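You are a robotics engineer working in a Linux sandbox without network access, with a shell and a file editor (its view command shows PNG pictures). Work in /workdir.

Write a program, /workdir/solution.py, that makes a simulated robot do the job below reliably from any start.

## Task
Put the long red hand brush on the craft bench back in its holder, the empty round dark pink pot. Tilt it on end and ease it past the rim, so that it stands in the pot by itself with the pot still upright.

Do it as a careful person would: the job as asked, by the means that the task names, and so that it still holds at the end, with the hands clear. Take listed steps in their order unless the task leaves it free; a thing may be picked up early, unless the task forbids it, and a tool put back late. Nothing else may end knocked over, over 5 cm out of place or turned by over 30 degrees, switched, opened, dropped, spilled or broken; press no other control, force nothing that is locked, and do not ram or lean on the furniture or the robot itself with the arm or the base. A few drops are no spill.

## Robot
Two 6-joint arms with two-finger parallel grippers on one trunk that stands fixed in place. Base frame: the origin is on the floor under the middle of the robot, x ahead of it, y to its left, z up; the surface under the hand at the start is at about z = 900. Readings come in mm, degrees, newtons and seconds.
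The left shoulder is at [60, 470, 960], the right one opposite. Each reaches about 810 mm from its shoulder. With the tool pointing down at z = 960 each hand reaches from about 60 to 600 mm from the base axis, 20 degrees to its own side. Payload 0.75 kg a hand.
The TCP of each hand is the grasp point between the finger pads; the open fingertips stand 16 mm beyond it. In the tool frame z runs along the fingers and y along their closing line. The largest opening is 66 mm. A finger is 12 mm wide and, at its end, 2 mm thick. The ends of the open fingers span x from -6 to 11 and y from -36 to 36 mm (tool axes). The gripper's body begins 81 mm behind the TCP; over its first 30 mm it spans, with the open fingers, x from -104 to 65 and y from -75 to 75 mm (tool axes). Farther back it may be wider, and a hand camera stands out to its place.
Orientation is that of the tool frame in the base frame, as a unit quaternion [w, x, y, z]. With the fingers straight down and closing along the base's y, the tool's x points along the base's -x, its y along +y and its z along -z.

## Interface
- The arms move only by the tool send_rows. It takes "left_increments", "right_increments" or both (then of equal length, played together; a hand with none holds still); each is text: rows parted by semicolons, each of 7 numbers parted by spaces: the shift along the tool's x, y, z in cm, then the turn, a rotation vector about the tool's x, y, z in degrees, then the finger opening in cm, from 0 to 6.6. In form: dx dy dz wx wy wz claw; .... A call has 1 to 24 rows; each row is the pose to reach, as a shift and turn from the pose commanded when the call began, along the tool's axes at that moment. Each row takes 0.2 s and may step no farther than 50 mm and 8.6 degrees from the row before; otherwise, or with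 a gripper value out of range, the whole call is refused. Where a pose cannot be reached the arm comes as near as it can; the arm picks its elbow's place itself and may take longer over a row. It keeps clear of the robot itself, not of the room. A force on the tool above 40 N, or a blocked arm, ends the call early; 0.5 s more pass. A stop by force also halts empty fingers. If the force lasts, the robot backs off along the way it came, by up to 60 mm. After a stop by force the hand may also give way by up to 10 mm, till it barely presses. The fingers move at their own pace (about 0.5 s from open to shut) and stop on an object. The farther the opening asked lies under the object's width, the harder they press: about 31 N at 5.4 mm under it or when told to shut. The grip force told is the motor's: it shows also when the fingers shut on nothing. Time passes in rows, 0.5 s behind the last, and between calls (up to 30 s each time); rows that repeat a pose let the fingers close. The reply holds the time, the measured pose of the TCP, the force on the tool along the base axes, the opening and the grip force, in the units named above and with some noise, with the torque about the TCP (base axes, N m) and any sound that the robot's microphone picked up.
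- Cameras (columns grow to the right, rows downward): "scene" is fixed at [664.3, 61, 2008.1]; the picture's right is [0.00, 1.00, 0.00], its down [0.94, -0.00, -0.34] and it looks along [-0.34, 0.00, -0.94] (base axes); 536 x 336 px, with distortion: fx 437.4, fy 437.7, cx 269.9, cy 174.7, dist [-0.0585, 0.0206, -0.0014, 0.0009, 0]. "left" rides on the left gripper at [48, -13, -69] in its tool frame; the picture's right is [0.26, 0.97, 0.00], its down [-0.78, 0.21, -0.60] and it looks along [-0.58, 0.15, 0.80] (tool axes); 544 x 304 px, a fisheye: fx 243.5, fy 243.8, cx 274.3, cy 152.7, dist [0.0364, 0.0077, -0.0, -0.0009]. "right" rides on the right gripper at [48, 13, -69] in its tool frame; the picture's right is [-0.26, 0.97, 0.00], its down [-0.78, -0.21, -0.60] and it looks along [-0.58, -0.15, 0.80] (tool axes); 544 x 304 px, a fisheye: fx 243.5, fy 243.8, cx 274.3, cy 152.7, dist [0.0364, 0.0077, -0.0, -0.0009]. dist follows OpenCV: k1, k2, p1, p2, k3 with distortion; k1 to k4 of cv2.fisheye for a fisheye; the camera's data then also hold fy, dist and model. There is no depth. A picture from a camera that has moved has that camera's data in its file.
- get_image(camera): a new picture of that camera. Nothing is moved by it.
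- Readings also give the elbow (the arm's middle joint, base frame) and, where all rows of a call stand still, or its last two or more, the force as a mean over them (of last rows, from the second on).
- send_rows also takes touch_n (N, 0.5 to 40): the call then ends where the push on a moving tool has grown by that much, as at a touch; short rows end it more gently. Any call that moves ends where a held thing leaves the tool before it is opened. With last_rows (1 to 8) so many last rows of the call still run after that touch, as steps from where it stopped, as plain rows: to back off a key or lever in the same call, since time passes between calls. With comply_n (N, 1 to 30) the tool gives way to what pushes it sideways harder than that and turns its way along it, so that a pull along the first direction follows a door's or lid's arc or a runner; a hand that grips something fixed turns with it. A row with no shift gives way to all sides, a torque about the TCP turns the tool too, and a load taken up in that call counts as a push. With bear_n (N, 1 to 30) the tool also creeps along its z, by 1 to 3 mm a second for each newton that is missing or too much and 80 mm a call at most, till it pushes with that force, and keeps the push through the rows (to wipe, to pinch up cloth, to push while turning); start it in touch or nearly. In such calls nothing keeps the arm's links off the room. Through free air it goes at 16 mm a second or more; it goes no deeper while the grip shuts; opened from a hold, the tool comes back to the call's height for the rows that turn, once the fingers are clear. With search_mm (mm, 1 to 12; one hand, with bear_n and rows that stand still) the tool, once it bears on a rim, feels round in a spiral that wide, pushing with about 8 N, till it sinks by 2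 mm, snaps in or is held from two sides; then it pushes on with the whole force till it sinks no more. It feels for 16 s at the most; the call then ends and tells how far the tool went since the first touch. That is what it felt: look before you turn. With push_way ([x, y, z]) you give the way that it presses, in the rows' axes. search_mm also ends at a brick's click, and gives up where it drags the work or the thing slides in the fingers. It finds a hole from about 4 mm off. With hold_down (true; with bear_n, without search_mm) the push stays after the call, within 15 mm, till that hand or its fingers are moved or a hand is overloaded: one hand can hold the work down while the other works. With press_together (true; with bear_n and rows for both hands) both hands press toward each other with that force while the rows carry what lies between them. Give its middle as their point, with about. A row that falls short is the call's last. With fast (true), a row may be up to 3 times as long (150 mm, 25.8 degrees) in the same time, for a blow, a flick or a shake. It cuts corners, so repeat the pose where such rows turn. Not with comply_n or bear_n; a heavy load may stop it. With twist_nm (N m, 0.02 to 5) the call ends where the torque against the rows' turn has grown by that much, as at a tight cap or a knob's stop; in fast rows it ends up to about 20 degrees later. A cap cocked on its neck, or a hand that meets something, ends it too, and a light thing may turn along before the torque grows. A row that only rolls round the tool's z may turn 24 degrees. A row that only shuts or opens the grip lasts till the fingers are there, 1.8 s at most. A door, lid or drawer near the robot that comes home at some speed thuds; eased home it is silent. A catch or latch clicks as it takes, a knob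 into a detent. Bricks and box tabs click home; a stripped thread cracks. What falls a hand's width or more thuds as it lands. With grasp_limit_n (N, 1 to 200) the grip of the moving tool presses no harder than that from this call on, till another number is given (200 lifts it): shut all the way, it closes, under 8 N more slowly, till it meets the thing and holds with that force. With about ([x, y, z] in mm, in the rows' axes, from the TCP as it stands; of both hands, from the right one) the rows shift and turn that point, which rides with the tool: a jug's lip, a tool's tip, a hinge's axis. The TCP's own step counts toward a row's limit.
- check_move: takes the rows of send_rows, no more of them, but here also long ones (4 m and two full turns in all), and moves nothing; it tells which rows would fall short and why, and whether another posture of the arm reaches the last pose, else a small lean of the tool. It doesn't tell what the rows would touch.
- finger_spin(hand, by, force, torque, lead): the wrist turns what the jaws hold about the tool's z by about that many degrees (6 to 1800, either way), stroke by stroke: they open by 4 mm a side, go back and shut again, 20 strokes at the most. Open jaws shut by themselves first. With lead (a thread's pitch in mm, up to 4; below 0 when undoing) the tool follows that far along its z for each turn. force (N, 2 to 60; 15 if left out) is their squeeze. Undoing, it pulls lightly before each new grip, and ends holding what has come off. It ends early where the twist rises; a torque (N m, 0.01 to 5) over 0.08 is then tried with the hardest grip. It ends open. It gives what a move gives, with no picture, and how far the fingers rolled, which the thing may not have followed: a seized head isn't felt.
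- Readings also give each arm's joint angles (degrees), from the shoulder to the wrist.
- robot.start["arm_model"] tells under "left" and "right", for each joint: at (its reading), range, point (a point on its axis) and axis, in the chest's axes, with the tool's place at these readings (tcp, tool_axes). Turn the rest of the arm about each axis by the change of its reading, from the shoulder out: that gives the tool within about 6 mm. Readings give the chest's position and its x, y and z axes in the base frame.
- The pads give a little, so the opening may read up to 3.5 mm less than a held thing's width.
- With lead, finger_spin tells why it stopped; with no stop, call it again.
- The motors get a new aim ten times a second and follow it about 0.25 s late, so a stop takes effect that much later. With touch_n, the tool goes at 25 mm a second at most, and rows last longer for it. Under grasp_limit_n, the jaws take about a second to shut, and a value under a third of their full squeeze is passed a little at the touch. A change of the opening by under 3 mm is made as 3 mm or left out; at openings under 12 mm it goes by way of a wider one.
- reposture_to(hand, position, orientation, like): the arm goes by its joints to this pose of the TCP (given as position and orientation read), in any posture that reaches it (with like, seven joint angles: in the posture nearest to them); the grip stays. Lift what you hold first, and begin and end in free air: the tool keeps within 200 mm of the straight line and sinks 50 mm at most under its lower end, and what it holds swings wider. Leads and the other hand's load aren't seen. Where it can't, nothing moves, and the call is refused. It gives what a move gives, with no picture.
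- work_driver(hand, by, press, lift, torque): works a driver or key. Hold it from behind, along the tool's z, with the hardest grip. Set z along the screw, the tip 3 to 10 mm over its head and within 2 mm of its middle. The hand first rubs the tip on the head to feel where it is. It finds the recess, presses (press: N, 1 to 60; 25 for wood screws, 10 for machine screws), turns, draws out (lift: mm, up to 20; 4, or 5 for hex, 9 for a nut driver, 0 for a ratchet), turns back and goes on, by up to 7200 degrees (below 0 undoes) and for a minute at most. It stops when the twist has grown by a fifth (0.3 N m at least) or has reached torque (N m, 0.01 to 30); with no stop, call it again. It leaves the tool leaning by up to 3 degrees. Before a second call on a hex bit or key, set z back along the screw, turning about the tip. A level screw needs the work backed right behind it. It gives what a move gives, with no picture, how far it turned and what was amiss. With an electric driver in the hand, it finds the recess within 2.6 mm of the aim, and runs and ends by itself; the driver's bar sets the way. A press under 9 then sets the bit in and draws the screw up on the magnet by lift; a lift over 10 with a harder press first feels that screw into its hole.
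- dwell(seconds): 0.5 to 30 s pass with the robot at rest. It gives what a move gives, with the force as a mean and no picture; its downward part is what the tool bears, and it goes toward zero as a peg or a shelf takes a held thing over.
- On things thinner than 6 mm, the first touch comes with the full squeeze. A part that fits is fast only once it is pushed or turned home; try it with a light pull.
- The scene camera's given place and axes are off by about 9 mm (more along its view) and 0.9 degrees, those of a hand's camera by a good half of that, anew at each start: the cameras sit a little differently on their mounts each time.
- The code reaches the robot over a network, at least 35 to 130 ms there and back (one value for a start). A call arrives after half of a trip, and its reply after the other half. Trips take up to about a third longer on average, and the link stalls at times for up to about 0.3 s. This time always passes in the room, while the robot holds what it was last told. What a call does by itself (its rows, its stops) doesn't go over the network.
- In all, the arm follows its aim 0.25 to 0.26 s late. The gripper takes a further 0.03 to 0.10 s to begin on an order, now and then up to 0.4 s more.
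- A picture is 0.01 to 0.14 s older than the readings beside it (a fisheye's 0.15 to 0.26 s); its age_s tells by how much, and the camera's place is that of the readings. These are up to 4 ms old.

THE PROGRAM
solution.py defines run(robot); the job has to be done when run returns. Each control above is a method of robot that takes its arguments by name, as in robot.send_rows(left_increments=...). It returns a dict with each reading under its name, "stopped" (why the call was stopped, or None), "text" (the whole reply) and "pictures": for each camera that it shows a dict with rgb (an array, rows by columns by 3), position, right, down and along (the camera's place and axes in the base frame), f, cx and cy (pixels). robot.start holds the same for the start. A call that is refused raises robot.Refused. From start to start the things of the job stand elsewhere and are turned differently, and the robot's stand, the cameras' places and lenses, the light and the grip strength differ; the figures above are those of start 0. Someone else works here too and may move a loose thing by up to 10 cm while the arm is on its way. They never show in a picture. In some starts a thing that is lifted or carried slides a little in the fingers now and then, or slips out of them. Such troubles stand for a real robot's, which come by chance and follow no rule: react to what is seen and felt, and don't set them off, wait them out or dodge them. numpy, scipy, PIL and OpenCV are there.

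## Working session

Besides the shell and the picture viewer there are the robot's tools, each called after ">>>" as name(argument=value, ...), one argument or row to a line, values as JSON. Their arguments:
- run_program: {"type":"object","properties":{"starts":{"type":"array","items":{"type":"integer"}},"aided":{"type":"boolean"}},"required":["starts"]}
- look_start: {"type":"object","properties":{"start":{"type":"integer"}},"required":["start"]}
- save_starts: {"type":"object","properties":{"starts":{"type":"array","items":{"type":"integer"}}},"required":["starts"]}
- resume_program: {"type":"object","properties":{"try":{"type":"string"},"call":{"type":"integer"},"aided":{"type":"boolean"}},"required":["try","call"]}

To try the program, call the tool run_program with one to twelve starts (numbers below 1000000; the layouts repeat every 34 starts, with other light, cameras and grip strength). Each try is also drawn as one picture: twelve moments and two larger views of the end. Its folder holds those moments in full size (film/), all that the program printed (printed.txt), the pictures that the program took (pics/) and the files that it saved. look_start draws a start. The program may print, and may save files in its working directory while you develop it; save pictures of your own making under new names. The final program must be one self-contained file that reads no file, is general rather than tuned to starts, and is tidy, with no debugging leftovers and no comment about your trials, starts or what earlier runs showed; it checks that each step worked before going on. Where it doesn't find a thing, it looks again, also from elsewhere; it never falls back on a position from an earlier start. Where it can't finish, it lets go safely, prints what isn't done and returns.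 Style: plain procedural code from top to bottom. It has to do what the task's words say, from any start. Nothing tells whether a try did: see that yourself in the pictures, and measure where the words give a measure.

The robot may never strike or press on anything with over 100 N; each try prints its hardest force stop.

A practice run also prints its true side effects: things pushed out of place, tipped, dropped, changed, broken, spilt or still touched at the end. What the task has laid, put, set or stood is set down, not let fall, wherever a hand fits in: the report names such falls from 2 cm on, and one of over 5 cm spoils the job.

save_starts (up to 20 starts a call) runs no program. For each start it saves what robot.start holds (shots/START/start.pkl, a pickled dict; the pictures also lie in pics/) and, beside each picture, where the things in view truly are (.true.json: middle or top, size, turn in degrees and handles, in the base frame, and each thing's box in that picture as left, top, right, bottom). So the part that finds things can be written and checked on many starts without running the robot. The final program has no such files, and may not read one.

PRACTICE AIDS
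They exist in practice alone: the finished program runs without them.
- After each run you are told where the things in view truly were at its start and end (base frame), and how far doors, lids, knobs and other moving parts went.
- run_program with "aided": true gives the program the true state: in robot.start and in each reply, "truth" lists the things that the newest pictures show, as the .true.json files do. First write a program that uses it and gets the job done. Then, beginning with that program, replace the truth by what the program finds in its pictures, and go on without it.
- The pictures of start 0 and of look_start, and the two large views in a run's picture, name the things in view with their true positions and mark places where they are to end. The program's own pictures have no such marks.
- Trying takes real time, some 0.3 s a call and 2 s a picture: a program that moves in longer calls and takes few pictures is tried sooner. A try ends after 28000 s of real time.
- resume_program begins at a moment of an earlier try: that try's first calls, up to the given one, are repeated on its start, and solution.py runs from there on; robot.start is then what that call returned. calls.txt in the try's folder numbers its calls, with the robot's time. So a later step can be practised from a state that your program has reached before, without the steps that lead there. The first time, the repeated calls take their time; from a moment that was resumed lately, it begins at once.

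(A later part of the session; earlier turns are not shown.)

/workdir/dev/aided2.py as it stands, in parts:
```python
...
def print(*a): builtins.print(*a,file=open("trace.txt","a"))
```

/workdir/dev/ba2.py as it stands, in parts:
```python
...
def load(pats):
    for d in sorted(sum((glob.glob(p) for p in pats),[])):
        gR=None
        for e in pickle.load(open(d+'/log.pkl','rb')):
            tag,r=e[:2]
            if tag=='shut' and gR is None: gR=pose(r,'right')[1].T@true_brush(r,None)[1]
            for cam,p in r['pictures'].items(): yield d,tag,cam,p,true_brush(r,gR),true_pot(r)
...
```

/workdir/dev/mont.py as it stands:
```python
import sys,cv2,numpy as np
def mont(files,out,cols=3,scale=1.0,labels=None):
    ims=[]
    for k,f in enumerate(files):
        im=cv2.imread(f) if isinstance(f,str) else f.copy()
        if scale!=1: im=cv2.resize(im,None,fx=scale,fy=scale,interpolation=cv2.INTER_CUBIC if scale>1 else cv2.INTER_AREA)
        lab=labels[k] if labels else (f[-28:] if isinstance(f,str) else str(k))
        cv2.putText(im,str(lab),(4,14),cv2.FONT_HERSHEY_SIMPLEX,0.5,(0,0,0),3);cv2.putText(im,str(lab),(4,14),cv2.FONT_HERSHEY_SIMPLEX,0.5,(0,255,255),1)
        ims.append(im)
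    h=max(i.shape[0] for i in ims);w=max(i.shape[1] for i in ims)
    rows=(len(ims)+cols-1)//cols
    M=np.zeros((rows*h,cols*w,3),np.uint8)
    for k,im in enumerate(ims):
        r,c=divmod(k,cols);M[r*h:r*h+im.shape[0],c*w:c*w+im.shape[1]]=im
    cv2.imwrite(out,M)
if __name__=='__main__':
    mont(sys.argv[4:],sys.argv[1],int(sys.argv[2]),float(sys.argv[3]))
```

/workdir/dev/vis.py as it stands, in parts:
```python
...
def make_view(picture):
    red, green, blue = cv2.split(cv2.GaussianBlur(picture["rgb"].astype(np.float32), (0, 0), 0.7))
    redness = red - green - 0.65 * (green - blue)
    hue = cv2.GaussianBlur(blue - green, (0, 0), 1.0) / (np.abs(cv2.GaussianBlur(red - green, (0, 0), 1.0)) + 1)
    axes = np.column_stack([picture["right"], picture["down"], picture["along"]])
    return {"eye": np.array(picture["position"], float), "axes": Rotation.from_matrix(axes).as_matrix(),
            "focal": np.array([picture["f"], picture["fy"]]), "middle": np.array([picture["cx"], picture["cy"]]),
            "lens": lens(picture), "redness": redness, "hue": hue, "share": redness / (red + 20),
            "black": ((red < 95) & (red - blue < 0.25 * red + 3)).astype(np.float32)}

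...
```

```bash
cd /workdir; for d in 006_start1 006_start14 006_start2002; do echo $d; grep -E '^(hover|pre|at|shut|over|in)' runs/$d/trace.txt | sed -E 's/ F \[[^]]*\]//; s/ +/ /g' | cut -c1-210; done; python - <<'EOF'
import json
for s in (0,4):
    for t in json.load(open(f'shots/{s}/pics/000_scene.true.json')): print(s,{k:t[k] for k in t if k in('name','centre','size','top')})
EOF
```

```text
006_start1
hover 3.5 [374.5, -219.5, 1018.3] [38.5 9.9 85.3 0.1 86.9 35.5] dq [ 0.2 2. -0.1 0.1 0.1 0.2] 66.1 0.0 B [376.0, -222.0, 939.0] 3.0 0 [[292.0, -227.0, 963.0]] P [400.0, 100.0, 955.0] 0 None
pre 4.7 [374.2, -223.4, 993.1] [38.1 8.8 91.7 0.1 79.6 35.2] dq [ 0.1 2.1 -0.3 0. 0.3 0.3] 66.1 0.0 B [376.0, -222.0, 939.0] 3.0 0 [[292.0, -227.0, 963.0]] P [400.0, 100.0, 955.0] 0 None
pre 5.8 [373.6, -223.5, 973.3] [38.1 8.8 95.6 0.2 74.6 34.8] dq [-0.1 0.9 -0.5 0.1 0.6 0. ] 66.1 0.1 B [376.0, -222.0, 939.0] 3.0 0 [[292.0, -227.0, 963.0]] P [400.0, 100.0, 955.0] 0 None
at 7.0 [374.3, -223.5, 954.2] [38.1 10. 97.6 -0.1 71.5 34.9] dq [-0.3 0.1 0. 0. -0.1 -0.3] 66.1 0.0 B [376.0, -222.0, 939.0] 3.0 0 [[292.0, -227.0, 963.0]] P [400.0, 100.0, 955.0] 0 None
shut 8.2 [374.2, -223.7, 952.9] [38.1 10.2 97.7 -0.1 71.6 34.9] dq [-0.3 0.3 0.1 0. -0. -0.3] 35.1 27.7 B [377.0, -227.0, 939.0] 5.0 2 [[293.0, -236.0, 963.0]] P [400.0, 100.0, 955.0] 0 None
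over 27.2 [379.9, 89.7, 1171.0] [ 70. 22.6 74.3 -97.1 33.3 -81.1] dq [ 0.2 0.8 1.2 -0.4 0.1 0.8] 34.8 27.6 B [389.0, 101.0, 1174.0] -41.0 91 [[365.0, 92.0, 1259.0]] P [400.0, 100.0, 955.0] 0 None
in1030 31.3 [385.3, 89.8, 1157.6] [ 69. 22.9 75.3 -96.5 31.2 -76.7] dq [ 0.3 2.8 -0.4 0.4 0.4 -0.4] 34.8 28.2 B [395.0, 102.0, 1160.0] -178.0 89 [[376.0, 89.0, 1246.0]] P [400.0, 100.0, 955.0] 0 None
in1022 32.0 [383.8, 83.5, 1153.7] [ 68.7 21.5 78.2 -99.4 30.6 -73. ] dq [ 0.2 3.1 0.1 0.4 -0. -0.2] 34.8 28.1 B [393.0, 96.0, 1157.0] 165.0 89 [[375.0, 82.0, 1242.0]] P [400.0, 100.0, 955.0] 0 None
in1018 32.8 [384.5, 82.2, 1155.5] [ 68.7 21.4 78.3 -100. 31. -72.4] dq [ 0.1 3.2 -0. 1.2 -0.1 -0.7] 34.8 27.8 B [394.0, 94.0, 1158.0] 149.0 89 [[375.0, 80.0, 1244.0]] P [400.0, 100.0, 955.0] 0 None
in1000 33.8 [383.2, 80.7, 1146.4] [ 68.7 21.4 80.8 -106. 31.7 -65.6] dq [ 0.1 2.7 -0.3 1. -0.2 -0.7] 34.8 28.1 B [392.0, 93.0, 1150.0] 108.0 91 [[373.0, 77.0, 1235.0]] P [400.0, 100.0, 955.0] 0 None
in985 35.0 [382.5, 78.4, 1139.9] [ 68.7 21.4 82.6 -110. 32.7 -61.5] dq [ 0. 1.5 -0.7 1.2 -0.3 -1. ] 34.8 27.5 B [391.0, 91.0, 1144.0] 85.0 91 [[370.0, 75.0, 1228.0]] P [400.0, 100.0, 955.0] 0 None
in965 36.4 [382.5, 79.8, 1107.7] [ 68.7 23.2 85.5 -115. 33.9 -54.6] dq [ 0.1 1. -0.2 0.2 -0.1 0.2] 34.8 28.3 B [390.0, 94.0, 1112.0] 111.0 90 [[371.0, 77.0, 1197.0]] P [400.0, 100.0, 955.0] 0 None
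in945 37.5 [383.8, 80.2, 1081.5] [ 68.6 25. 87.2 -118.1 35. -51.5] dq [ 0.1 1. 0. -0.3 -0.2 0.7] 34.8 27.7 B [391.0, 95.0, 1086.0] 144.0 90 [[372.0, 80.0, 1171.0]] P [400.0, 100.0, 955.0] 0 None
in925 38.5 [384.5, 79.1, 1063.2] [ 68.6 26.2 88.5 -120.2 36.2 -48.7] dq [ 0.2 0.7 0. 0.6 -0.5 -0.1] 34.8 28.1 B [392.0, 94.0, 1068.0] 179.0 89 [[373.0, 80.0, 1153.0]] P [400.0, 100.0, 955.0] 0 None
in915 39.5 [386.1, 79.6, 1052.9] [ 68.5 27.3 89. -122.1 37.1 -46.4] dq [ 0.2 0.7 -0.2 1.2 -0.6 -0.9] 34.8 28.3 B [393.0, 94.0, 1058.0] 169.0 89 [[374.0, 81.0, 1143.0]] P [400.0, 100.0, 955.0] 0 None
in908 40.2 [386.1, 80.7, 1045.2] [ 68.5 28.3 89.5 -125.1 38.3 -42.6] dq [ 0.3 0.8 -0.4 1.1 -0.4 -0.9] 34.8 27.9 B [393.0, 96.0, 1050.0] 117.0 90 [[374.0, 81.0, 1135.0]] P [400.0, 100.0, 955.0] 0 None
in903 41.0 [385.3, 79.7, 1041.5] [ 68.4 28.4 90.2 -126.5 38.6 -41.2] dq [ 0.3 0.7 -0.4 0.5 -0.5 -0.2] 34.8 27.5 B [392.0, 95.0, 1047.0] 112.0 90 [[373.0, 80.0, 1131.0]] P [400.0, 100.0, 955.0] 0 None
006_start14
hover 3.7 [427.0, -359.2, 1032.0] [ 16.8 5. 89.2 -0.1 86.2 -36. ] dq [ 0.2 0.3 -0.3 -0.1 0.4 0.4] 66.0 0.0 B [429.0, -359.0, 939.0] 53.0 0 [[378.0, -427.0, 963.0]] P [450.0, 50.0, 955.0] 0 None
pre 5.5 [428.7, -361.5, 992.0] [ 16.4 6.1 95.5 -0.1 78.6 -36.8] dq [ 0.1 0.5 -0.5 -0.2 0.6 0.1] 66.0 0.1 B [429.0, -359.0, 939.0] 53.0 0 [[378.0, -427.0, 963.0]] P [450.0, 50.0, 955.0] 0 None
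pre 6.8 [427.7, -361.7, 964.0] [ 16.4 7.1 99.7 -0.1 73.2 -36.8] dq [ 0. 0.4 -0.4 -0.3 0.5 -0.2] 66.0 0.1 B [429.0, -359.0, 939.0] 53.0 0 [[378.0, -427.0, 963.0]] P [450.0, 50.0, 955.0] 0 None
at 7.8 [427.8, -360.6, 951.4] [ 16.5 7.9 101.2 0.2 70.9 -36.2] dq [-0. 0.3 -0.2 -0.1 0.2 0.1] 66.0 0.2 B [429.0, -359.0, 939.0] 53.0 0 [[378.0, -427.0, 963.0]] P [450.0, 50.0, 955.0] 0 None
shut 9.5 [427.7, -360.6, 950.2] [ 16.5 8. 101.3 0.2 70.8 -36.1] dq [-0. 0.4 -0.1 -0.1 0.1 0.2] 33.9 30.3 B [429.0, -359.0, 939.0] 54.0 0 [[379.0, -428.0, 963.0]] P [450.0, 50.0, 955.0] 0 None
over 26.2 [432.6, 40.2, 1172.9] [ 63.7 19.9 78.4 -99.8 33.4 -77.3] dq [ 0. 0.6 1.2 -0. 0.1 0.4] 33.9 30.1 B [457.0, 35.0, 1166.0] -113.0 88 [[438.0, 27.0, 1252.0]] P [450.0, 50.0, 955.0] 0 None
in1030 30.3 [419.3, 50.0, 1179.4] [ 65.5 20.2 77.9 -102.4 35. -73.8] dq [-0.4 0.7 0.6 0.7 -0.8 -0.3] 33.9 30.2 B [444.0, 45.0, 1173.0] -89.0 90 [[424.0, 33.0, 1258.0]] P [450.0, 50.0, 955.0] 0 None
in1022 31.1 [417.1, 50.5, 1176.5] [ 66. 20.5 78.8 -105.2 36.3 -70.2] dq [-0.2 0.6 -0. 0.7 -0.6 -0.2] 33.9 30.2 B [442.0, 46.0, 1171.0] 55.0 91 [[420.0, 32.0, 1255.0]] P [450.0, 50.0, 955.0] 0 None
in1018 32.3 [416.8, 50.0, 1164.8] [ 66. 20.6 80.1 -105.2 36.3 -70.1] dq [-0.1 0.7 0.3 -0.1 -0.3 0.5] 33.9 30.3 B [442.0, 45.0, 1159.0] -96.0 90 [[421.0, 33.0, 1244.0]] P [450.0, 50.0, 955.0] 0 None
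in1000 33.3 [416.6, 50.2, 1147.6] [ 66. 21.3 82.2 -108.3 36.9 -65.7] dq [-0. 0.7 0.2 0.3 -0.3 0. ] 33.9 30.1 B [441.0, 45.0, 1142.0] -142.0 90 [[421.0, 33.0, 1227.0]] P [450.0, 50.0, 955.0] 0 None
in985 34.3 [416.5, 51.0, 1132.8] [ 66. 22.1 83.8 -111.5 37.6 -61.6] dq [ 0.1 0.5 0. 1.1 -0.6 -0.6] 33.9 30.4 B [441.0, 46.0, 1128.0] -170.0 90 [[421.0, 33.0, 1213.0]] P [450.0, 50.0, 955.0] 0 None
in965 35.6 [418.5, 49.6, 1111.4] [ 65.8 23.5 86.1 -116.2 39.4 -56. ] dq [ 0. 0.6 0.1 0.5 -0.4 0.2] 33.9 29.7 B [444.0, 44.0, 1107.0] 2.0 90 [[422.0, 32.0, 1192.0]] P [450.0, 50.0, 955.0] 0 None
in945 36.6 [418.3, 49.9, 1092.1] [ 65.8 24.6 87.7 -118. 40.1 -52.9] dq [-0.1 0.6 -0. 1. -0.5 -0.7] 33.9 29.6 B [443.0, 44.0, 1088.0] -147.0 90 [[423.0, 32.0, 1173.0]] P [450.0, 50.0, 955.0] 0 None
in925 37.8 [417.8, 50.7, 1071.2] [ 65.9 26.4 89.3 -121.8 42.1 -48.3] dq [-0.1 0.6 -0.1 1.1 -0.5 -1. ] 33.9 29.6 B [443.0, 45.0, 1068.0] -53.0 90 [[422.0, 33.0, 1152.0]] P [450.0, 50.0, 955.0] 0 None
in915 38.8 [416.6, 51.4, 1060.0] [ 65.9 27.3 90.2 -124. 42.7 -45.2] dq [-0.2 0.7 0. 0.1 -0.5 -0. ] 33.9 30.0 B [441.0, 46.0, 1057.0] 78.0 90 [[421.0, 33.0, 1142.0]] P [450.0, 50.0, 955.0] 0 None
in908 39.6 [417.3, 50.7, 1052.9] [ 65.9 28. 90.6 -124.4 43.5 -44.4] dq [-0.1 0.6 0.1 0.4 -0.6 0.1] 33.9 29.8 B [442.0, 45.0, 1050.0] 35.0 90 [[421.0, 33.0, 1134.0]] P [450.0, 50.0, 955.0] 0 None
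in903 40.3 [417.4, 51.0, 1049.2] [ 65.9 28.4 90.7 -124.8 43.8 -43.9] dq [-0.1 0.7 0.1 0.3 -0.3 -0.3] 33.9 29.9 B [442.0, 46.0, 1046.0] 30.0 90 [[421.0, 33.0, 1131.0]] P [450.0, 50.0, 955.0] 0 None
006_start2002
hover 5.0 [465.7, -224.1, 1030.4] [ 31.3 23.9 62.2 -0.2 94.2 -122.6] dq [ 0.2 0.4 -0.3 -0.2 0.2 0.3] 65.9 0.0 B [464.0, -224.0, 939.0] 154.0 0 [[540.0, -262.0, 963.0]] P [450.0, 100.0, 955.0] 0 None
pre 6.4 [466.2, -226.0, 987.9] [ 3.110e+01 2.380e+01 7.050e+01 -1.000e-01 8.600e+01 -1.233e+02] dq [ 0.1 0.7 0. -0.2 -0. -0.1] 65.9 0.1 B [464.0, -224.0, 939.0] 154.0 0 [[540.0, -262.0, 963.0]] P [450.0, 100.0,
pre 7.7 [466.8, -224.9, 968.5] [ 31.1 23.9 74.2 0. 81.3 -123.1] dq [-0.1 0.5 -0.4 -0.1 0. -0.3] 65.9 0.1 B [464.0, -224.0, 939.0] 154.0 0 [[540.0, -262.0, 963.0]] P [450.0, 100.0, 955.0] 0 None
at 8.7 [465.2, -225.5, 952.4] [ 31.1 24.7 76. 0. 79.6 -122.6] dq [-0.1 0.4 -0.4 -0.1 0.4 -0. ] 65.9 0.2 B [464.0, -224.0, 939.0] 154.0 0 [[540.0, -262.0, 963.0]] P [450.0, 100.0, 955.0] 0 None
shut 10.1 [465.1, -224.9, 951.5] [ 3.120e+01 2.470e+01 7.610e+01 -1.000e-01 7.930e+01 -1.225e+02] dq [-0. 0.4 -0.3 -0.2 0.1 0.1] 37.0 29.3 B [465.0, -223.0, 939.0] 154.0 0 [[541.0, -261.0, 963.0]] P [450.0, 100
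over 28.9 [431.7, 89.9, 1171.7] [ 65.5 28.4 65.3 -93.4 32.2 -85.4] dq [ 0.1 0.7 1.2 -0.4 0.2 0.8] 35.8 25.0 B [450.0, 88.0, 1167.0] 50.0 103 [[415.0, 63.0, 1244.0]] P [450.0, 100.0, 955.0] 0 None
in1030 33.3 [427.0, 95.6, 1180.2] [ 66.1 31.7 49.5 -55.4 40.5 -124.4] dq [-0.2 0.6 1.2 -0.4 -0.2 0.4] 35.8 25.6 B [442.0, 98.0, 1176.0] 105.0 91 [[422.0, 83.0, 1260.0]] P [450.0, 100.0, 955.0] 0 None
in1022 34.3 [427.7, 95.9, 1163.5] [ 66.2 31.8 51.9 -56.7 40.1 -122.7] dq [ 0. 1.5 0.4 -0.1 0. 0.5] 35.7 25.1 B [443.0, 98.0, 1159.0] 125.0 90 [[423.0, 85.0, 1244.0]] P [450.0, 100.0, 955.0] 0 None
in1018 35.1 [427.5, 95.9, 1155.6] [ 66.2 31.7 53.1 -57.1 39.8 -122.2] dq [ 0.1 2.3 0.3 -0.1 0.2 0.4] 35.7 25.7 B [443.0, 98.0, 1150.0] 141.0 89 [[423.0, 86.0, 1236.0]] P [450.0, 100.0, 955.0] 0 None
in1000 36.0 [427.4, 96.7, 1132.5] [ 66.1 31.5 57.4 -60.4 37.5 -117.6] dq [0.2 3.4 0.4 0.2 0. 0. ] 35.7 24.9 B [443.0, 98.0, 1127.0] 155.0 88 [[425.0, 87.0, 1213.0]] P [450.0, 100.0, 955.0] 0 None
in985 36.8 [428.8, 93.3, 1133.2] [ 66. 30.7 59.8 -65.6 36.5 -111.7] dq [ 0. 3.8 -0.5 0.7 0.6 -0.5] 35.7 25.7 B [445.0, 94.0, 1128.0] 115.0 90 [[424.0, 81.0, 1213.0]] P [450.0, 100.0, 955.0] 0 None
in965 38.1 [425.8, 92.3, 1113.5] [ 66.1 30.2 64.4 -69.8 34.5 -106.1] dq [ 0. 3.6 -0.1 0.7 0.4 -0.7] 35.7 25.8 B [442.0, 93.0, 1108.0] 123.0 89 [[422.0, 79.0, 1192.0]] P [450.0, 100.0, 955.0] 0 None
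in945 39.3 [425.5, 91.0, 1104.7] [ 66.1 30.1 66.8 -74.5 33.8 -100.3] dq [-0.1 2.6 0.1 -0.1 0.1 0.4] 35.7 25.9 B [442.0, 91.0, 1098.0] 112.0 90 [[422.0, 76.0, 1183.0]] P [450.0, 100.0, 955.0] 0 None
in925 40.8 [423.8, 89.8, 1091.2] [ 66.2 30. 69.8 -80.1 33.1 -94.3] dq [-0.1 0.8 0.4 -0.1 0.1 0.4] 35.7 25.0 B [441.0, 89.0, 1085.0] 104.0 91 [[420.0, 74.0, 1169.0]] P [450.0, 100.0, 955.0] 0 None
in915 42.0 [425.0, 95.5, 1063.7] [ 66.4 32.6 69.9 -81. 33.1 -92.6] dq [-0.1 0.8 0.3 0.8 0.1 -0.5] 35.7 25.5 B [442.0, 94.0, 1056.0] 133.0 89 [[423.0, 81.0, 1141.0]] P [450.0, 100.0, 955.0] 0 None
in908 42.8 [425.4, 97.6, 1059.4] [ 66.4 33.2 70.1 -83.5 33. -90.1] dq [-0.2 0.8 -0.2 1.3 -0.1 -1. ] 35.7 25.1 B [443.0, 96.0, 1052.0] 120.0 90 [[423.0, 83.0, 1137.0]] P [450.0, 100.0, 955.0] 0 None
in903 43.6 [425.1, 97.4, 1054.3] [ 66.4 33.3 71.2 -86.3 32.7 -87. ] dq [-0.2 0.8 -0.3 0.7 -0.3 -0.7] 35.7 25.2 B [443.0, 95.0, 1047.0] 113.0 90 [[422.0, 81.0, 1132.0]] P [450.0, 100.0, 955.0] 0 None
0 {}
0 {}
4 {}
4 {}
```

```bash
cd /workdir; python - <<'EOF'
import json,pickle
for s in (4,):
    d=json.load(open(f'shots/{s}/pics/000_scene.true.json'));print(type(d), list(d)[:5] if isinstance(d,dict) else '')
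    L=d if isinstance(d,list) else [v for v in d.values() if isinstance(v,list)][0]
    for t in L: print(s,t)
EOF
python dev/mont.py dev/m1.png 3 1.1 shots/4/pics/000_scene.png shots/33/pics/000_scene.png shots/2/pics/000_scene.png shots/17/pics/000_scene.png shots/14/pics/000_scene.png shots/23/pics/000_scene.png
```

```text
<class 'dict'> ['time_s', 'things']
4 {'name': 'hand brush', 'centre': [625.0, -137.0, 939.0], 'size': [284.0, 36.0, 78.0], 'yaw': -172.0, 'tilt': 0, 'foot_top_z': [900.0, 978.0], 'handles': [[709.0, -125.0, 963.0]], 'box': [192, 177, 206, 270]}
4 {'name': 'pen pot', 'centre': [450.0, 50.0, 955.0], 'size': [100.0, 100.0, 110.0], 'yaw': -180.0, 'tilt': 0, 'foot_top_z': [900.0, 1010.0], 'box': [245, 150, 278, 187]}
4 {'name': 'paint dauber', 'centre': [430.0, 250.0, 955.0], 'size': [42.0, 42.0, 110.0], 'yaw': 180.0, 'tilt': 0, 'foot_top_z': [900.0, 1010.0], 'box': [315, 161, 330, 176]}
```

View /workdir/dev/m1.png

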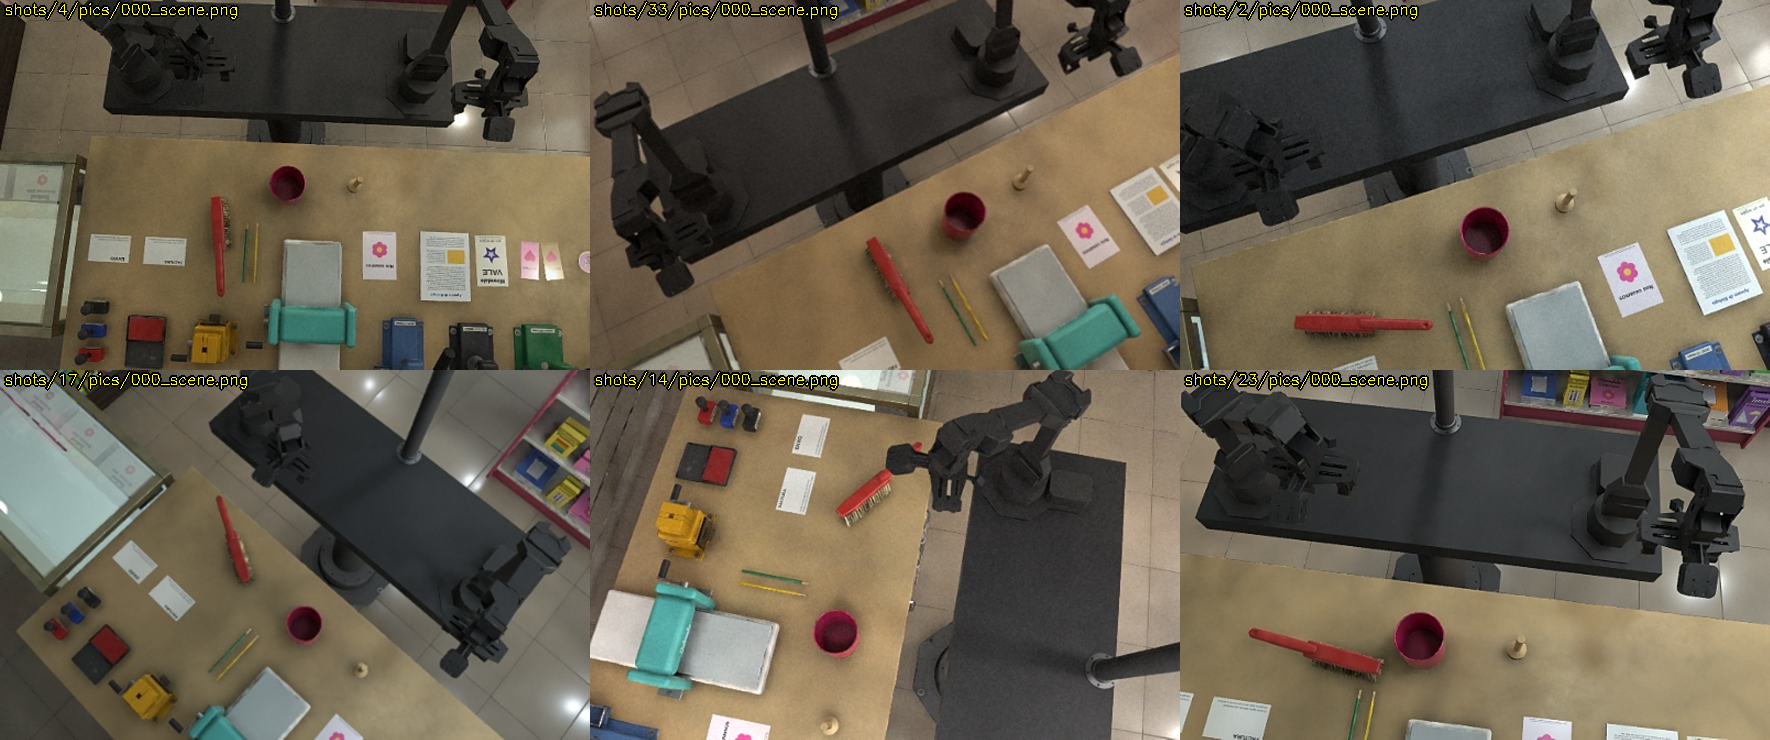

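```bash
cd /workdir; cp solution.py dev/solution_aided_backup.py; cat > solution.py <<'EOF'
"""Stand the red hand brush, head down, in the dark pink pot.

The right hand takes the brush by the rear of its block, turns it on end and lowers it into the pot. The left
hand's camera watches from two sides and measures the brush against the pot itself, so that the errors of the
joint readings and of the camera mounts drop out.

Lengths are in mm. A pose is a pair (origin, axes). The brush's frame has x toward its head, z from the bristle
tips to its back, and its origin under its middle. The pot's frame has its origin in the middle of its bottom.
"""
import itertools

import cv2
import numpy as np
from scipy.ndimage import map_coordinates
from scipy.spatial.transform import Rotation

UP = np.array([0.0, 0.0, 1.0])
FLAT = np.array([1.0, 1.0, 0.0])
BENCH = 900.0
POT_HEIGHT = 110.0
SAFE_HEIGHT = BENCH + POT_HEIGHT + 40

# Cross-sections of the brush's red parts: x, half width, underside, top.
BLOCK = np.array([[-17, 17, 45.5, 61], [80, 17.3, 46, 61], [112, 17, 46, 61], [142, 13, 46, 61]])
HANDLE = np.array([[-142, 1, 64, 70], [-135, 9.5, 61.3, 71.4], [-122, 10, 57.3, 73.6], [-60, 11, 52.8, 70.5],
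                   [6, 11, 48.3, 66.5]])
BRUSH_TIP = np.array([142.0, 0.0, 32.0])
BRUSH_HULL = np.array([*itertools.product((-20, 142), (-20, 20), (0, 61)), (-142, 0, 67)], float)
HAND_HULL = np.array([*itertools.product((-104, 65), (-75, 0, 75), (-81, -111)), (0, -36, 16), (0, 36, 16)], float)

SHOULDER = {"left": np.array([60.0, 470.0, 960.0]), "right": np.array([60.0, -470.0, 960.0])}
MIRROR = {"left": np.array([-1, 1, 1, -1, 1, -1]), "right": np.ones(6)}
UPPER_ARM, FOREARM, HAND_LENGTH, ELBOW_OFFSET = 305.9, 300.0, 200.0, 11.3
EASY_REACH, FULL_REACH = 572.0, 590.0
OPEN, SHUT = 66.0, 0.0


# ---------------------------------------------------------------- geometry

def turn(vector):
    return Rotation.from_rotvec(vector).as_matrix()


def turn_vector(axes):
    return Rotation.from_matrix(axes).as_rotvec()


def euler(order, angles):
    return Rotation.from_euler(order, angles, degrees=True).as_matrix()


def toward(heading):
    return euler("Z", heading)[:, 0]


def heading_of(vector):
    return np.degrees(np.arctan2(vector[1], vector[0]))


def place(pose, points):
    return pose[0] + np.asarray(points) @ pose[1].T


def compose(outer, inner):
    return place(outer, inner[0]), outer[1] @ inner[1]


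def invert(pose):
    return -pose[0] @ pose[1], pose[1].T


def shifted(pose, shift):
    return pose[0] + shift, pose[1]


def require(condition, trouble):
    if not condition:
        raise RuntimeError(trouble)


# ---------------------------------------------------------------- shapes

def corner(a, b, radius):
    a, b = a + radius, b + radius
    return np.hypot(np.maximum(a, 0), np.maximum(b, 0)) + np.minimum(np.maximum(a, b), 0) - radius


def surface_distance(thing, points):
    """Signed distance from points in the thing's frame to its coloured surface."""
    x, y, z = points[..., 0], np.abs(points[..., 1]), points[..., 2]
    if thing == "pot":
        return corner(np.hypot(x, y) - 43.3 - 0.053 * z, np.maximum(-2.5 - z, z - POT_HEIGHT), 0.5)
    parts = []
    for part, radius in ((BLOCK, 4.8), (HANDLE, 6.4)):
        half, low, high = (np.interp(x, part[:, 0], part[:, k]) for k in (1, 2, 3))
        across = corner(y - half, np.maximum(low - z, z - high), radius)
        parts.append(corner(across, np.maximum(part[0, 0] - x, x - part[-1, 0]), 1.5))
    return np.minimum(*parts)


def core_points(thing):
    """Points spread through the inside of the thing's coloured part."""
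    if thing == "pot":
        return np.array([33 * toward(heading) + z * UP for heading in range(0, 360, 45) for z in (12, 50, 90)])
    x = np.linspace(-132, 134, 30)
    return np.c_[x, 0 * x, np.interp(x, [-135, 0, 20], [66, 57, 54])]


# ---------------------------------------------------------------- pictures

def make_view(picture):
    """The camera's pose and lens, with the colour measures that tell red and pink from the rest."""
    k = picture["dist"]
    if picture["model"] == "fisheye":
        angle = np.linspace(0, 1.5, 1500)
        radius = angle * np.polyval([k[3], k[2], k[1], k[0], 1], angle ** 2)
    else:
        angle = np.linspace(0, 1.05, 1500)
        radius = np.tan(angle) * np.polyval([k[4], k[1], k[0], 1], np.tan(angle) ** 2)
    red, green, blue = cv2.split(cv2.GaussianBlur(picture["rgb"].astype(np.float32), (0, 0), 0.7))
    redness = red - green - 0.65 * (green - blue)
    hue = cv2.GaussianBlur(blue - green, (0, 0), 1.0) / (np.abs(cv2.GaussianBlur(red - green, (0, 0), 1.0)) + 1)
    axes = turn(turn_vector(np.column_stack([picture["right"], picture["down"], picture["along"]])))
    return {"pose": (np.array(picture["position"], float), axes),
            "focal": np.array([picture["f"], picture["fy"]]), "middle": np.array([picture["cx"], picture["cy"]]),
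            "angle": angle, "radius": np.maximum.accumulate(radius),
            "redness": redness, "share": redness / (red + 20), "hue": hue,
            "black": ((red < 95) & (red - blue < 0.25 * red + 3)).astype(np.float32)}


def rays(view, pixels):
    flat = (pixels - view["middle"]) / view["focal"]
    radius = np.linalg.norm(flat, axis=1) + 1e-9
    angle = np.interp(radius, view["radius"], view["angle"])
    return np.c_[flat * (np.sin(angle) / radius)[:, None], np.cos(angle)] @ view["pose"][1].T


def project(view, points):
    local = place(invert(view["pose"]), points)
    radius = np.hypot(local[:, 0], local[:, 1]) + 1e-9
    scale = np.interp(np.arctan2(radius, local[:, 2]), view["angle"], view["radius"]) / radius
    return local[:, :2] * scale[:, None] * view["focal"] + view["middle"]


def at_height(view, pixels, height):
    eye, directions = view["pose"][0], rays(view, pixels)
    return eye + directions * ((BENCH + height - eye[2]) / np.minimum(directions[:, 2], -0.01))[:, None]


def sample(image, pixels, outside=0.0, order=1):
    return map_coordinates(image, [pixels[..., 1], pixels[..., 0]], order=order, cval=outside)


def outline(thing, view):
    """The view with the edge points of all patches in the thing's colour.

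    An edge point is free where the patch does not end at a finger, another red thing or the picture's border.
    """
    mask = (view["share"] > 0.25) & (view["hue"] > 0.04 if thing == "pot" else view["hue"] < 0.08)
    mask = cv2.morphologyEx(mask.astype(np.uint8), cv2.MORPH_OPEN, np.ones((3, 3), np.uint8))
    patches, edges = np.zeros(mask.shape, np.int32), [np.zeros((0, 5))]
    for number, contour in enumerate(cv2.findContours(mask, cv2.RETR_EXTERNAL, cv2.CHAIN_APPROX_NONE)[0], 1):
        if len(contour) > 25 and cv2.contourArea(contour) > 1.6 * len(contour):
            cv2.drawContours(patches, [contour], 0, number, -1)
            along = np.roll(contour[:, 0], -3, 0) - np.roll(contour[:, 0], 3, 0)
            edges.append(np.c_[contour[:, 0], -along[:, 1], along[:, 0], np.full(len(contour), number)][::2])
    edges = np.vstack(edges)
    pixels, normal = edges[:, :2], edges[:, 2:4] / (np.linalg.norm(edges[:, 2:4], axis=1)[:, None] + 1e-9)
    across = pixels[:, None] + np.arange(-3.5, 4.01, 0.5)[:, None] * normal[:, None]
    profile, beyond = sample(view["redness"], across), across[:, -1]
    inner, outer = profile[:, :5].max(1), profile[:, -2:].mean(1)
    covered = np.clip((profile[:, 3:] - outer[:, None]) / np.maximum(inner - outer, 1)[:, None], 0, 1)
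    free = (inner - outer > 15) & (sample(view["share"], beyond) < 0.2) & (sample(view["black"], beyond, 1.0) < 0.5)
    return {**view, "patches": patches, "patch": edges[:, 4], "free": free,
            "edge": pixels + normal * (0.5 * covered.sum(1) - 2.25)[:, None]}


def edge_misses(thing, sight, pose):
    """How far each edge point lies outside the thing's silhouette (px), its slope by the pose, and its weight."""
    eye, directions = place(invert(pose), sight["pose"][0]), rays(sight, sight["edge"]) @ pose[1]
    depth = directions @ (55 * UP - eye)
    for offsets in (np.linspace(-150, 150, 39), np.linspace(-7, 7, 15)):
        depths = np.maximum(depth[:, None] + offsets, 25)
        nearest = surface_distance(thing, eye + depths[..., None] * directions[:, None]).argmin(1)
        depth = depths[np.arange(len(depths)), nearest]
    points, scale = eye + depth[:, None] * directions, sight["focal"][0] / depth
    slope = surface_distance(thing, points[:, None] + np.eye(3) / 2)
    slope -= surface_distance(thing, points[:, None] - np.eye(3) / 2)
    slope -= directions * (slope * directions).sum(1)[:, None]
    miss, free = surface_distance(thing, points) * scale, sight["free"]
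    if thing == "brush" and eye[2] < BLOCK[0, 2]:
        underside = eye + directions * ((BLOCK[0, 2] - eye[2]) / np.maximum(directions[:, 2], 1e-6))[:, None]
        behind_bristles = (np.abs(underside[:, 1]) < 24) & (underside[:, 0] > BLOCK[0, 0])
        free = free & ~behind_bristles
    jacobian = -np.c_[slope @ pose[1].T, np.cross(points, slope) @ pose[1].T] * scale[:, None]
    return miss, jacobian, np.where(free | (miss > 0), 1, 0.2)


def doubt_of(pose, shift, degrees, about):
    """Covariance of a pose that may be shifted, and turned about a point, by so much."""
    turns = np.vstack([np.cross(np.eye(3), pose[0] - about).T, np.eye(3)]) * np.radians(degrees)
    return turns @ turns.T + np.diag(np.r_[np.square(shift) * np.ones(3), 0, 0, 0])


def fit(thing, sights, guess, doubt):
    """Fit the thing's silhouette to the sights.

    Gives the pose, the share of the thing that shows (cover) and the share of its patches' edges that fit (match).
    """
    change, trust = np.zeros(6), np.linalg.inv(doubt)
    pose = guess
    for width in np.r_[np.geomspace(25, 1, 14), np.ones(4)]:
        stiffness, pull = trust.copy(), trust @ change
        for sight in sights:
            miss, jacobian, weight = edge_misses(thing, sight, pose)
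            weight = 0.3 * weight / (1 + (miss / width) ** 2) ** 2 / width ** 1.5
            stiffness += jacobian.T @ (jacobian * weight[:, None])
            pull += jacobian.T @ (weight * miss)
        change -= np.linalg.solve(stiffness, pull)
        pose = guess[0] + change[:3], turn(change[3:]) @ guess[1]
    covers, matches = [], []
    for sight in sights:
        under = sample(sight["patches"], project(sight, place(pose, core_points(thing))), order=0)
        miss, _, weight = edge_misses(thing, sight, pose)
        weight = weight * np.isin(sight["patch"], under)
        covers.append(np.mean(under > 0))
        matches.append(np.sum(weight / (1 + (miss / 1.5) ** 2)) / (weight.sum() + 5))
    return {"pose": pose, "cover": np.mean(covers), "match": np.mean(matches),
            "score": np.mean(covers) * np.mean(matches) - 0.002 * change @ trust @ change}


def resting_guesses(thing, sight, edge):
    """Poses in which the thing could rest on the bench to make this patch."""
    points = at_height(sight, edge, 55)
    middle = points.mean(0)
    length = np.ptp(points @ np.linalg.svd(points - middle, full_matrices=False)[2][0])
    if not (150 < middle[0] < 950 and abs(middle[1]) < 750 and 75 < length < 450):
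        return []
    if thing == "pot":
        return [(at_height(sight, edge.mean(0)[None], 55)[0] - 55 * UP, np.eye(3))]
    guesses = []
    for roll, height in ((0, 58), (90, 18), (-90, 18), (180, 11)):
        points = at_height(sight, edge, height)
        middle = points.mean(0)
        line = np.linalg.svd(points - middle, full_matrices=False)[2][0]
        for way in (line, -line):
            axes, extent = euler("ZX", [heading_of(way), roll]), (points - middle) @ way
            offsets = [extent.min() + 142, extent.max() - 142]
            for offset in offsets if np.ptp(offsets) > 40 else [np.mean(offsets)]:
                guesses.append((middle + offset * way - 58 * axes[:, 2], axes))
    return guesses


def best_of(fits):
    return max([{"score": -1.0, "cover": 0.0, "match": 0.0}, *fits], key=lambda found: found["score"])


def locate(thing, view):
    """The best fit of the thing, at rest anywhere on the bench, to one view."""
    sight, fits = outline(thing, view), []
    for number in np.unique(sight["patch"]):
        for guess in resting_guesses(thing, sight, sight["edge"][sight["patch"] == number]):
            under = sample(sight["patches"], project(sight, place(guess, core_points(thing))), order=0)
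            near = np.isin(sight["patch"], [number, *under])
            own = {**sight, **{key: sight[key][near] for key in ("edge", "free", "patch")}}
            doubt = doubt_of(guess, 6, 2, view["pose"][0]) + doubt_of(guess, (25, 25, 0), (2, 2, 5), guess[0])
            fits.append(fit(thing, [own], guess, doubt))
    return best_of(fits)
EOF
cat > dev/t_find.py <<'EOF'
import os;os.environ['OMP_NUM_THREADS']=os.environ['OPENBLAS_NUM_THREADS']='1'
import sys,json,pickle,time;sys.path.insert(0,'.')
from solution import *
np.set_printoptions(suppress=True,linewidth=200)
for s in map(int,sys.argv[1:]):
    st=pickle.load(open(f'shots/{s}/start.pkl','rb'));T={t['name']:t for t in json.load(open(f'shots/{s}/pics/000_scene.true.json'))['things']}
    line='%3d L%s'%(s,np.round(st['left_position'][:2]).astype(int));t0=time.time()
    for cam in('scene','right'):
        v=make_view(st['pictures'][cam])
        for th,n,c in(('pot','pen pot',55),('brush','hand brush',39)):
            f=locate(th,v)
            if 'pose' not in f: line+=' | %s none'%th[0];continue
            e=place(f['pose'],[0,0,c])-T[n]['centre'];A=f['pose'][1]
            line+=' | %s %.2f c%.2f m%.2f e%3.0f'%(th[0],f['score'],f['cover'],f['match'],np.linalg.norm(e))
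            if th=='brush': line+=' y%4.0f t%3.0f'%((heading_of(A[:,0])-T[n]['yaw']+180)%360-180,np.degrees(np.arccos(A[2,2])))
    print(line,'%.1f'%(time.time()-t0))
EOF
python dev/t_find.py $(seq 0 39)
```

```text
  0 L[300 470] | p 0.76 c1.00 m0.76 e 26 | b 0.94 c1.00 m0.94 e 32 y   1 t  2 | p 0.31 c0.42 m0.74 e 25 | b 0.85 c0.93 m0.91 e 23 y  -0 t  2 1.1
  1 L[301 470] | p 0.88 c1.00 m0.88 e 13 | b 0.72 c0.80 m0.90 e 16 y  -0 t  0 | p 0.60 c0.75 m0.81 e 27 | b 0.93 c1.00 m0.94 e 19 y   3 t  3 1.7
  2 L[301 470] | p 0.69 c1.00 m0.69 e 17 | b 0.94 c1.00 m0.94 e 15 y   0 t  1 | p 0.40 c0.58 m0.68 e 24 | b 0.93 c1.00 m0.93 e 12 y   0 t  1 0.9
  3 L[301 470] | p 0.78 c1.00 m0.78 e  7 | b 0.95 c1.00 m0.95 e  6 y   0 t  0 | p 0.18 c0.25 m0.73 e 15 | b 0.91 c1.00 m0.91 e 23 y   1 t  2 0.7
  4 L[301 470] | p 0.69 c0.96 m0.72 e 15 | b 0.93 c1.00 m0.93 e 15 y  -0 t  0 | p -0.00 c0.00 m0.00 e 52 | b 0.93 c1.00 m0.93 e  5 y   0 t  1 1.5
  5 L[300 470] | p 0.77 c1.00 m0.77 e  6 | b 0.93 c1.00 m0.93 e  8 y  -0 t  1 | p none | b 0.75 c0.83 m0.90 e 18 y  -4 t  1 0.8
  6 L[301 470] | p 0.64 c0.88 m0.73 e  7 | b 0.92 c1.00 m0.92 e  3 y   0 t  0 | p 0.40 c0.54 m0.74 e 32 | b 0.68 c0.73 m0.93 e 26 y   0 t  1 1.0
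  7 L[301 470] | p 0.86 c1.00 m0.86 e  4 | b 0.94 c1.00 m0.94 e  8 y  -1 t  1 | p 0.67 c0.79 m0.85 e 27 | b 0.93 c1.00 m0.94 e 21 y  -3 t  1 1.4
  8 L[301 470] | p 0.66 c0.88 m0.75 e 17 | b 0.92 c1.00 m0.92 e 16 y   0 t  0 | p 0.16 c0.25 m0.67 e 21 | b 0.90 c0.97 m0.93 e 15 y  -0 t  1 1.3
  9 L[301 470] | p 0.79 c1.00 m0.79 e 27 | b 0.95 c1.00 m0.95 e 25 y  -0 t  0 | p 0.70 c0.83 m0.84 e  3 | b 0.62 c0.67 m0.93 e  5 y   2 t  0 1.0
 10 L[301 470] | p 0.80 c1.00 m0.80 e 19 | b 0.83 c0.93 m0.89 e 25 y   0 t179 | p 0.09 c0.12 m0.72 e 32 | b 0.90 c1.00 m0.91 e 15 y   3 t  3 0.9
 11 L[301 470] | p 0.52 c0.71 m0.74 e  2 | b 0.94 c1.00 m0.94 e  4 y   1 t  1 | p 0.45 c0.58 m0.78 e 15 | b 0.94 c1.00 m0.95 e 12 y  -0 t  2 1.1
 12 L[301 470] | p 0.81 c0.96 m0.85 e  2 | b 0.74 c0.83 m0.89 e  3 y   0 t  0 | p none | b 0.93 c1.00 m0.93 e 10 y   0 t  0 1.7
 13 L[300 470] | p 0.71 c0.92 m0.77 e 22 | b 0.93 c1.00 m0.93 e 22 y  -1 t  0 | p none | b 0.26 c0.33 m0.78 e289 y 174 t180 0.6
 14 L[301 470] | p 0.84 c1.00 m0.84 e 12 | b 0.56 c0.63 m0.88 e 13 y   1 t  0 | p none | b 0.73 c0.80 m0.91 e  9 y  -4 t  1 1.3
 15 L[301 470] | p 0.68 c0.92 m0.74 e 39 | b 0.94 c1.00 m0.94 e 38 y  -0 t  1 | p 0.88 c1.00 m0.88 e 22 | b 0.92 c0.97 m0.95 e 12 y  -3 t  0 1.1
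 16 L[301 470] | p 0.81 c1.00 m0.81 e 27 | b 0.94 c1.00 m0.94 e 29 y  -1 t  0 | p none | b 0.92 c1.00 m0.92 e 23 y  -5 t  1 1.4
 17 L[301 470] | p 0.83 c1.00 m0.83 e 12 | b 0.90 c1.00 m0.90 e  8 y   0 t  0 | p none | b 0.84 c0.90 m0.93 e 32 y  -1 t  1 0.9
 18 L[301 470] | p 0.83 c1.00 m0.83 e  5 | b 0.94 c1.00 m0.94 e  8 y  -1 t  0 | p 0.53 c0.67 m0.80 e 28 | b 0.92 c1.00 m0.92 e 23 y  -1 t  1 1.6
 19 L[301 470] | p 0.62 c0.83 m0.75 e  7 | b 0.93 c1.00 m0.93 e 11 y   0 t  0 | p 0.24 c0.33 m0.73 e 11 | b 0.75 c0.83 m0.90 e 23 y  -1 t  2 1.4
 20 L[301 470] | p 0.87 c1.00 m0.87 e 25 | b 0.91 c1.00 m0.91 e 26 y  -0 t  1 | p 0.05 c0.08 m0.69 e 13 | b 0.94 c1.00 m0.94 e  2 y  -2 t  0 0.9
 21 L[301 470] | p 0.76 c1.00 m0.76 e  7 | b 0.71 c0.83 m0.85 e 14 y  -2 t180 | p 0.69 c0.88 m0.79 e 38 | b 0.96 c1.00 m0.96 e 22 y  -0 t  3 1.3
 22 L[301 470] | p 0.88 c1.00 m0.88 e 15 | b 0.92 c1.00 m0.92 e 12 y  -0 t  0 | p 0.40 c0.54 m0.75 e 13 | b 0.94 c1.00 m0.95 e 12 y  -0 t  1 1.2
 23 L[301 470] | p 0.74 c1.00 m0.74 e 40 | b 0.94 c1.00 m0.94 e 46 y   0 t  1 | p none | b 0.92 c1.00 m0.93 e 31 y   5 t  3 1.1
 24 L[300 470] | p 0.74 c1.00 m0.74 e 14 | b 0.94 c1.00 m0.94 e 13 y  -0 t  1 | p none | b 0.56 c0.63 m0.89 e 19 y   1 t  3 1.0
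 25 L[301 470] | p 0.90 c1.00 m0.90 e 31 | b 0.92 c1.00 m0.92 e 35 y   0 t  1 | p 0.16 c0.25 m0.67 e 41 | b 0.94 c1.00 m0.94 e 32 y   3 t  4 1.1
 26 L[254 141] | p 0.74 c0.96 m0.77 e 10 | b 0.95 c1.00 m0.95 e 11 y  -1 t  0 | p none | b 0.24 c0.40 m0.60 e 69 y   7 t 90 0.7
 27 L[301 470] | p 0.79 c1.00 m0.79 e 13 | b 0.93 c1.00 m0.93 e 15 y   1 t  1 | p none | b 0.81 c0.87 m0.93 e 12 y  -1 t  1 1.0
 28 L[301 470] | p 0.77 c0.96 m0.80 e 17 | b 0.59 c0.67 m0.89 e 14 y  -0 t  0 | p none | b 0.90 c0.97 m0.93 e 19 y  -1 t  2 1.2
 29 L[301 470] | p 0.86 c1.00 m0.86 e 17 | b 0.88 c1.00 m0.88 e 17 y  -1 t  0 | p 0.60 c0.75 m0.80 e 14 | b 0.85 c0.93 m0.91 e 13 y  -2 t  2 0.8
 30 L[301 470] | p 0.72 c0.92 m0.79 e  9 | b 0.93 c1.00 m0.93 e 11 y  -1 t  0 | p 0.88 c1.00 m0.88 e 10 | b 0.94 c1.00 m0.94 e 23 y   4 t  3 1.2
 31 L[301 470] | p 0.80 c1.00 m0.80 e 13 | b 0.94 c1.00 m0.94 e 12 y   1 t  1 | p 0.31 c0.42 m0.76 e  8 | b 0.95 c1.00 m0.95 e 10 y   2 t  0 0.9
 32 L[300 470] | p 0.79 c1.00 m0.79 e  2 | b 0.90 c1.00 m0.90 e  5 y  -0 t  1 | p none | b 0.70 c0.77 m0.91 e 47 y  -2 t  2 1.8
 33 L[300 470] | p 0.54 c0.71 m0.76 e 11 | b 0.93 c1.00 m0.93 e 17 y   2 t  1 | p 0.04 c0.08 m0.58 e112 | b 0.35 c0.40 m0.88 e 14 y  -1 t178 0.9
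 34 L[300 470] | p 0.78 c1.00 m0.78 e  5 | b 0.67 c0.73 m0.91 e 11 y   1 t  1 | p 0.38 c0.54 m0.71 e 22 | b 0.91 c1.00 m0.91 e 21 y  -1 t  2 1.5
 35 L[301 470] | p 0.84 c1.00 m0.84 e 20 | b 0.94 c1.00 m0.94 e 19 y   1 t  0 | p 0.85 c1.00 m0.85 e 31 | b 0.88 c0.93 m0.94 e 23 y   2 t  2 1.2
 36 L[301 470] | p 0.79 c1.00 m0.79 e 13 | b 0.94 c1.00 m0.94 e 17 y  -0 t  1 | p none | b 0.93 c1.00 m0.93 e 24 y   0 t  2 0.8
 37 L[301 470] | p 0.76 c1.00 m0.76 e 21 | b 0.95 c1.00 m0.95 e 29 y  -1 t  1 | p none | b 0.29 c0.40 m0.71 e167 y-179 t179 0.6
 38 L[301 470] | p 0.58 c0.79 m0.73 e 10 | b 0.92 c1.00 m0.92 e 10 y  -0 t  0 | p none | b none 0.3
 39 L[301 470] | p 0.68 c1.00 m0.69 e  3 | b 0.95 c1.00 m0.95 e  2 y   0 t  0 | p none | b 0.72 c0.80 m0.90 e 15 y  -3 t  1 0.7
```

```bash
cd /workdir; cat > dev/v2.py <<'EOF'
import sys,json,pickle;sys.path[:0]=['.','dev']
from solution import *
from mont import mont
ims=[];labs=[]
for s in (11,33,38,19,6,2):
    st=pickle.load(open(f'shots/{s}/start.pkl','rb'));T={t['name']:t for t in json.load(open(f'shots/{s}/pics/000_scene.true.json'))['things']}
    l,t,r,b=T['pen pot']['box'];cx,cy=(l+r)//2,(t+b)//2;sl=np.s_[cy-36:cy+36,cx-36:cx+36]
    p=st['pictures']['scene'];v=outline('pot',make_view(p))
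    up=lambda a:cv2.resize(a,None,fx=4,fy=4,interpolation=cv2.INTER_NEAREST)
    g=lambda a:up(cv2.applyColorMap(np.clip(a[sl],0,255).astype(np.uint8),cv2.COLORMAP_JET))
    ims+=[up(p['rgb'][sl][:,:,::-1]),g(v['share']*510),g((v['hue']+.1)*510*(v['share']>.15)),g((v['patches']>0)*200.)];labs+=[s,'share0-.5','hue -.1...4','mask']
ims=[ims[4*i+j] for j in range(4) for i in range(6)];labs=[labs[4*i+j] for j in range(4) for i in range(6)]
mont(ims,'dev/m1.png',6,labels=labs)
EOF
python dev/v2.py
```

```text
(no output)
```

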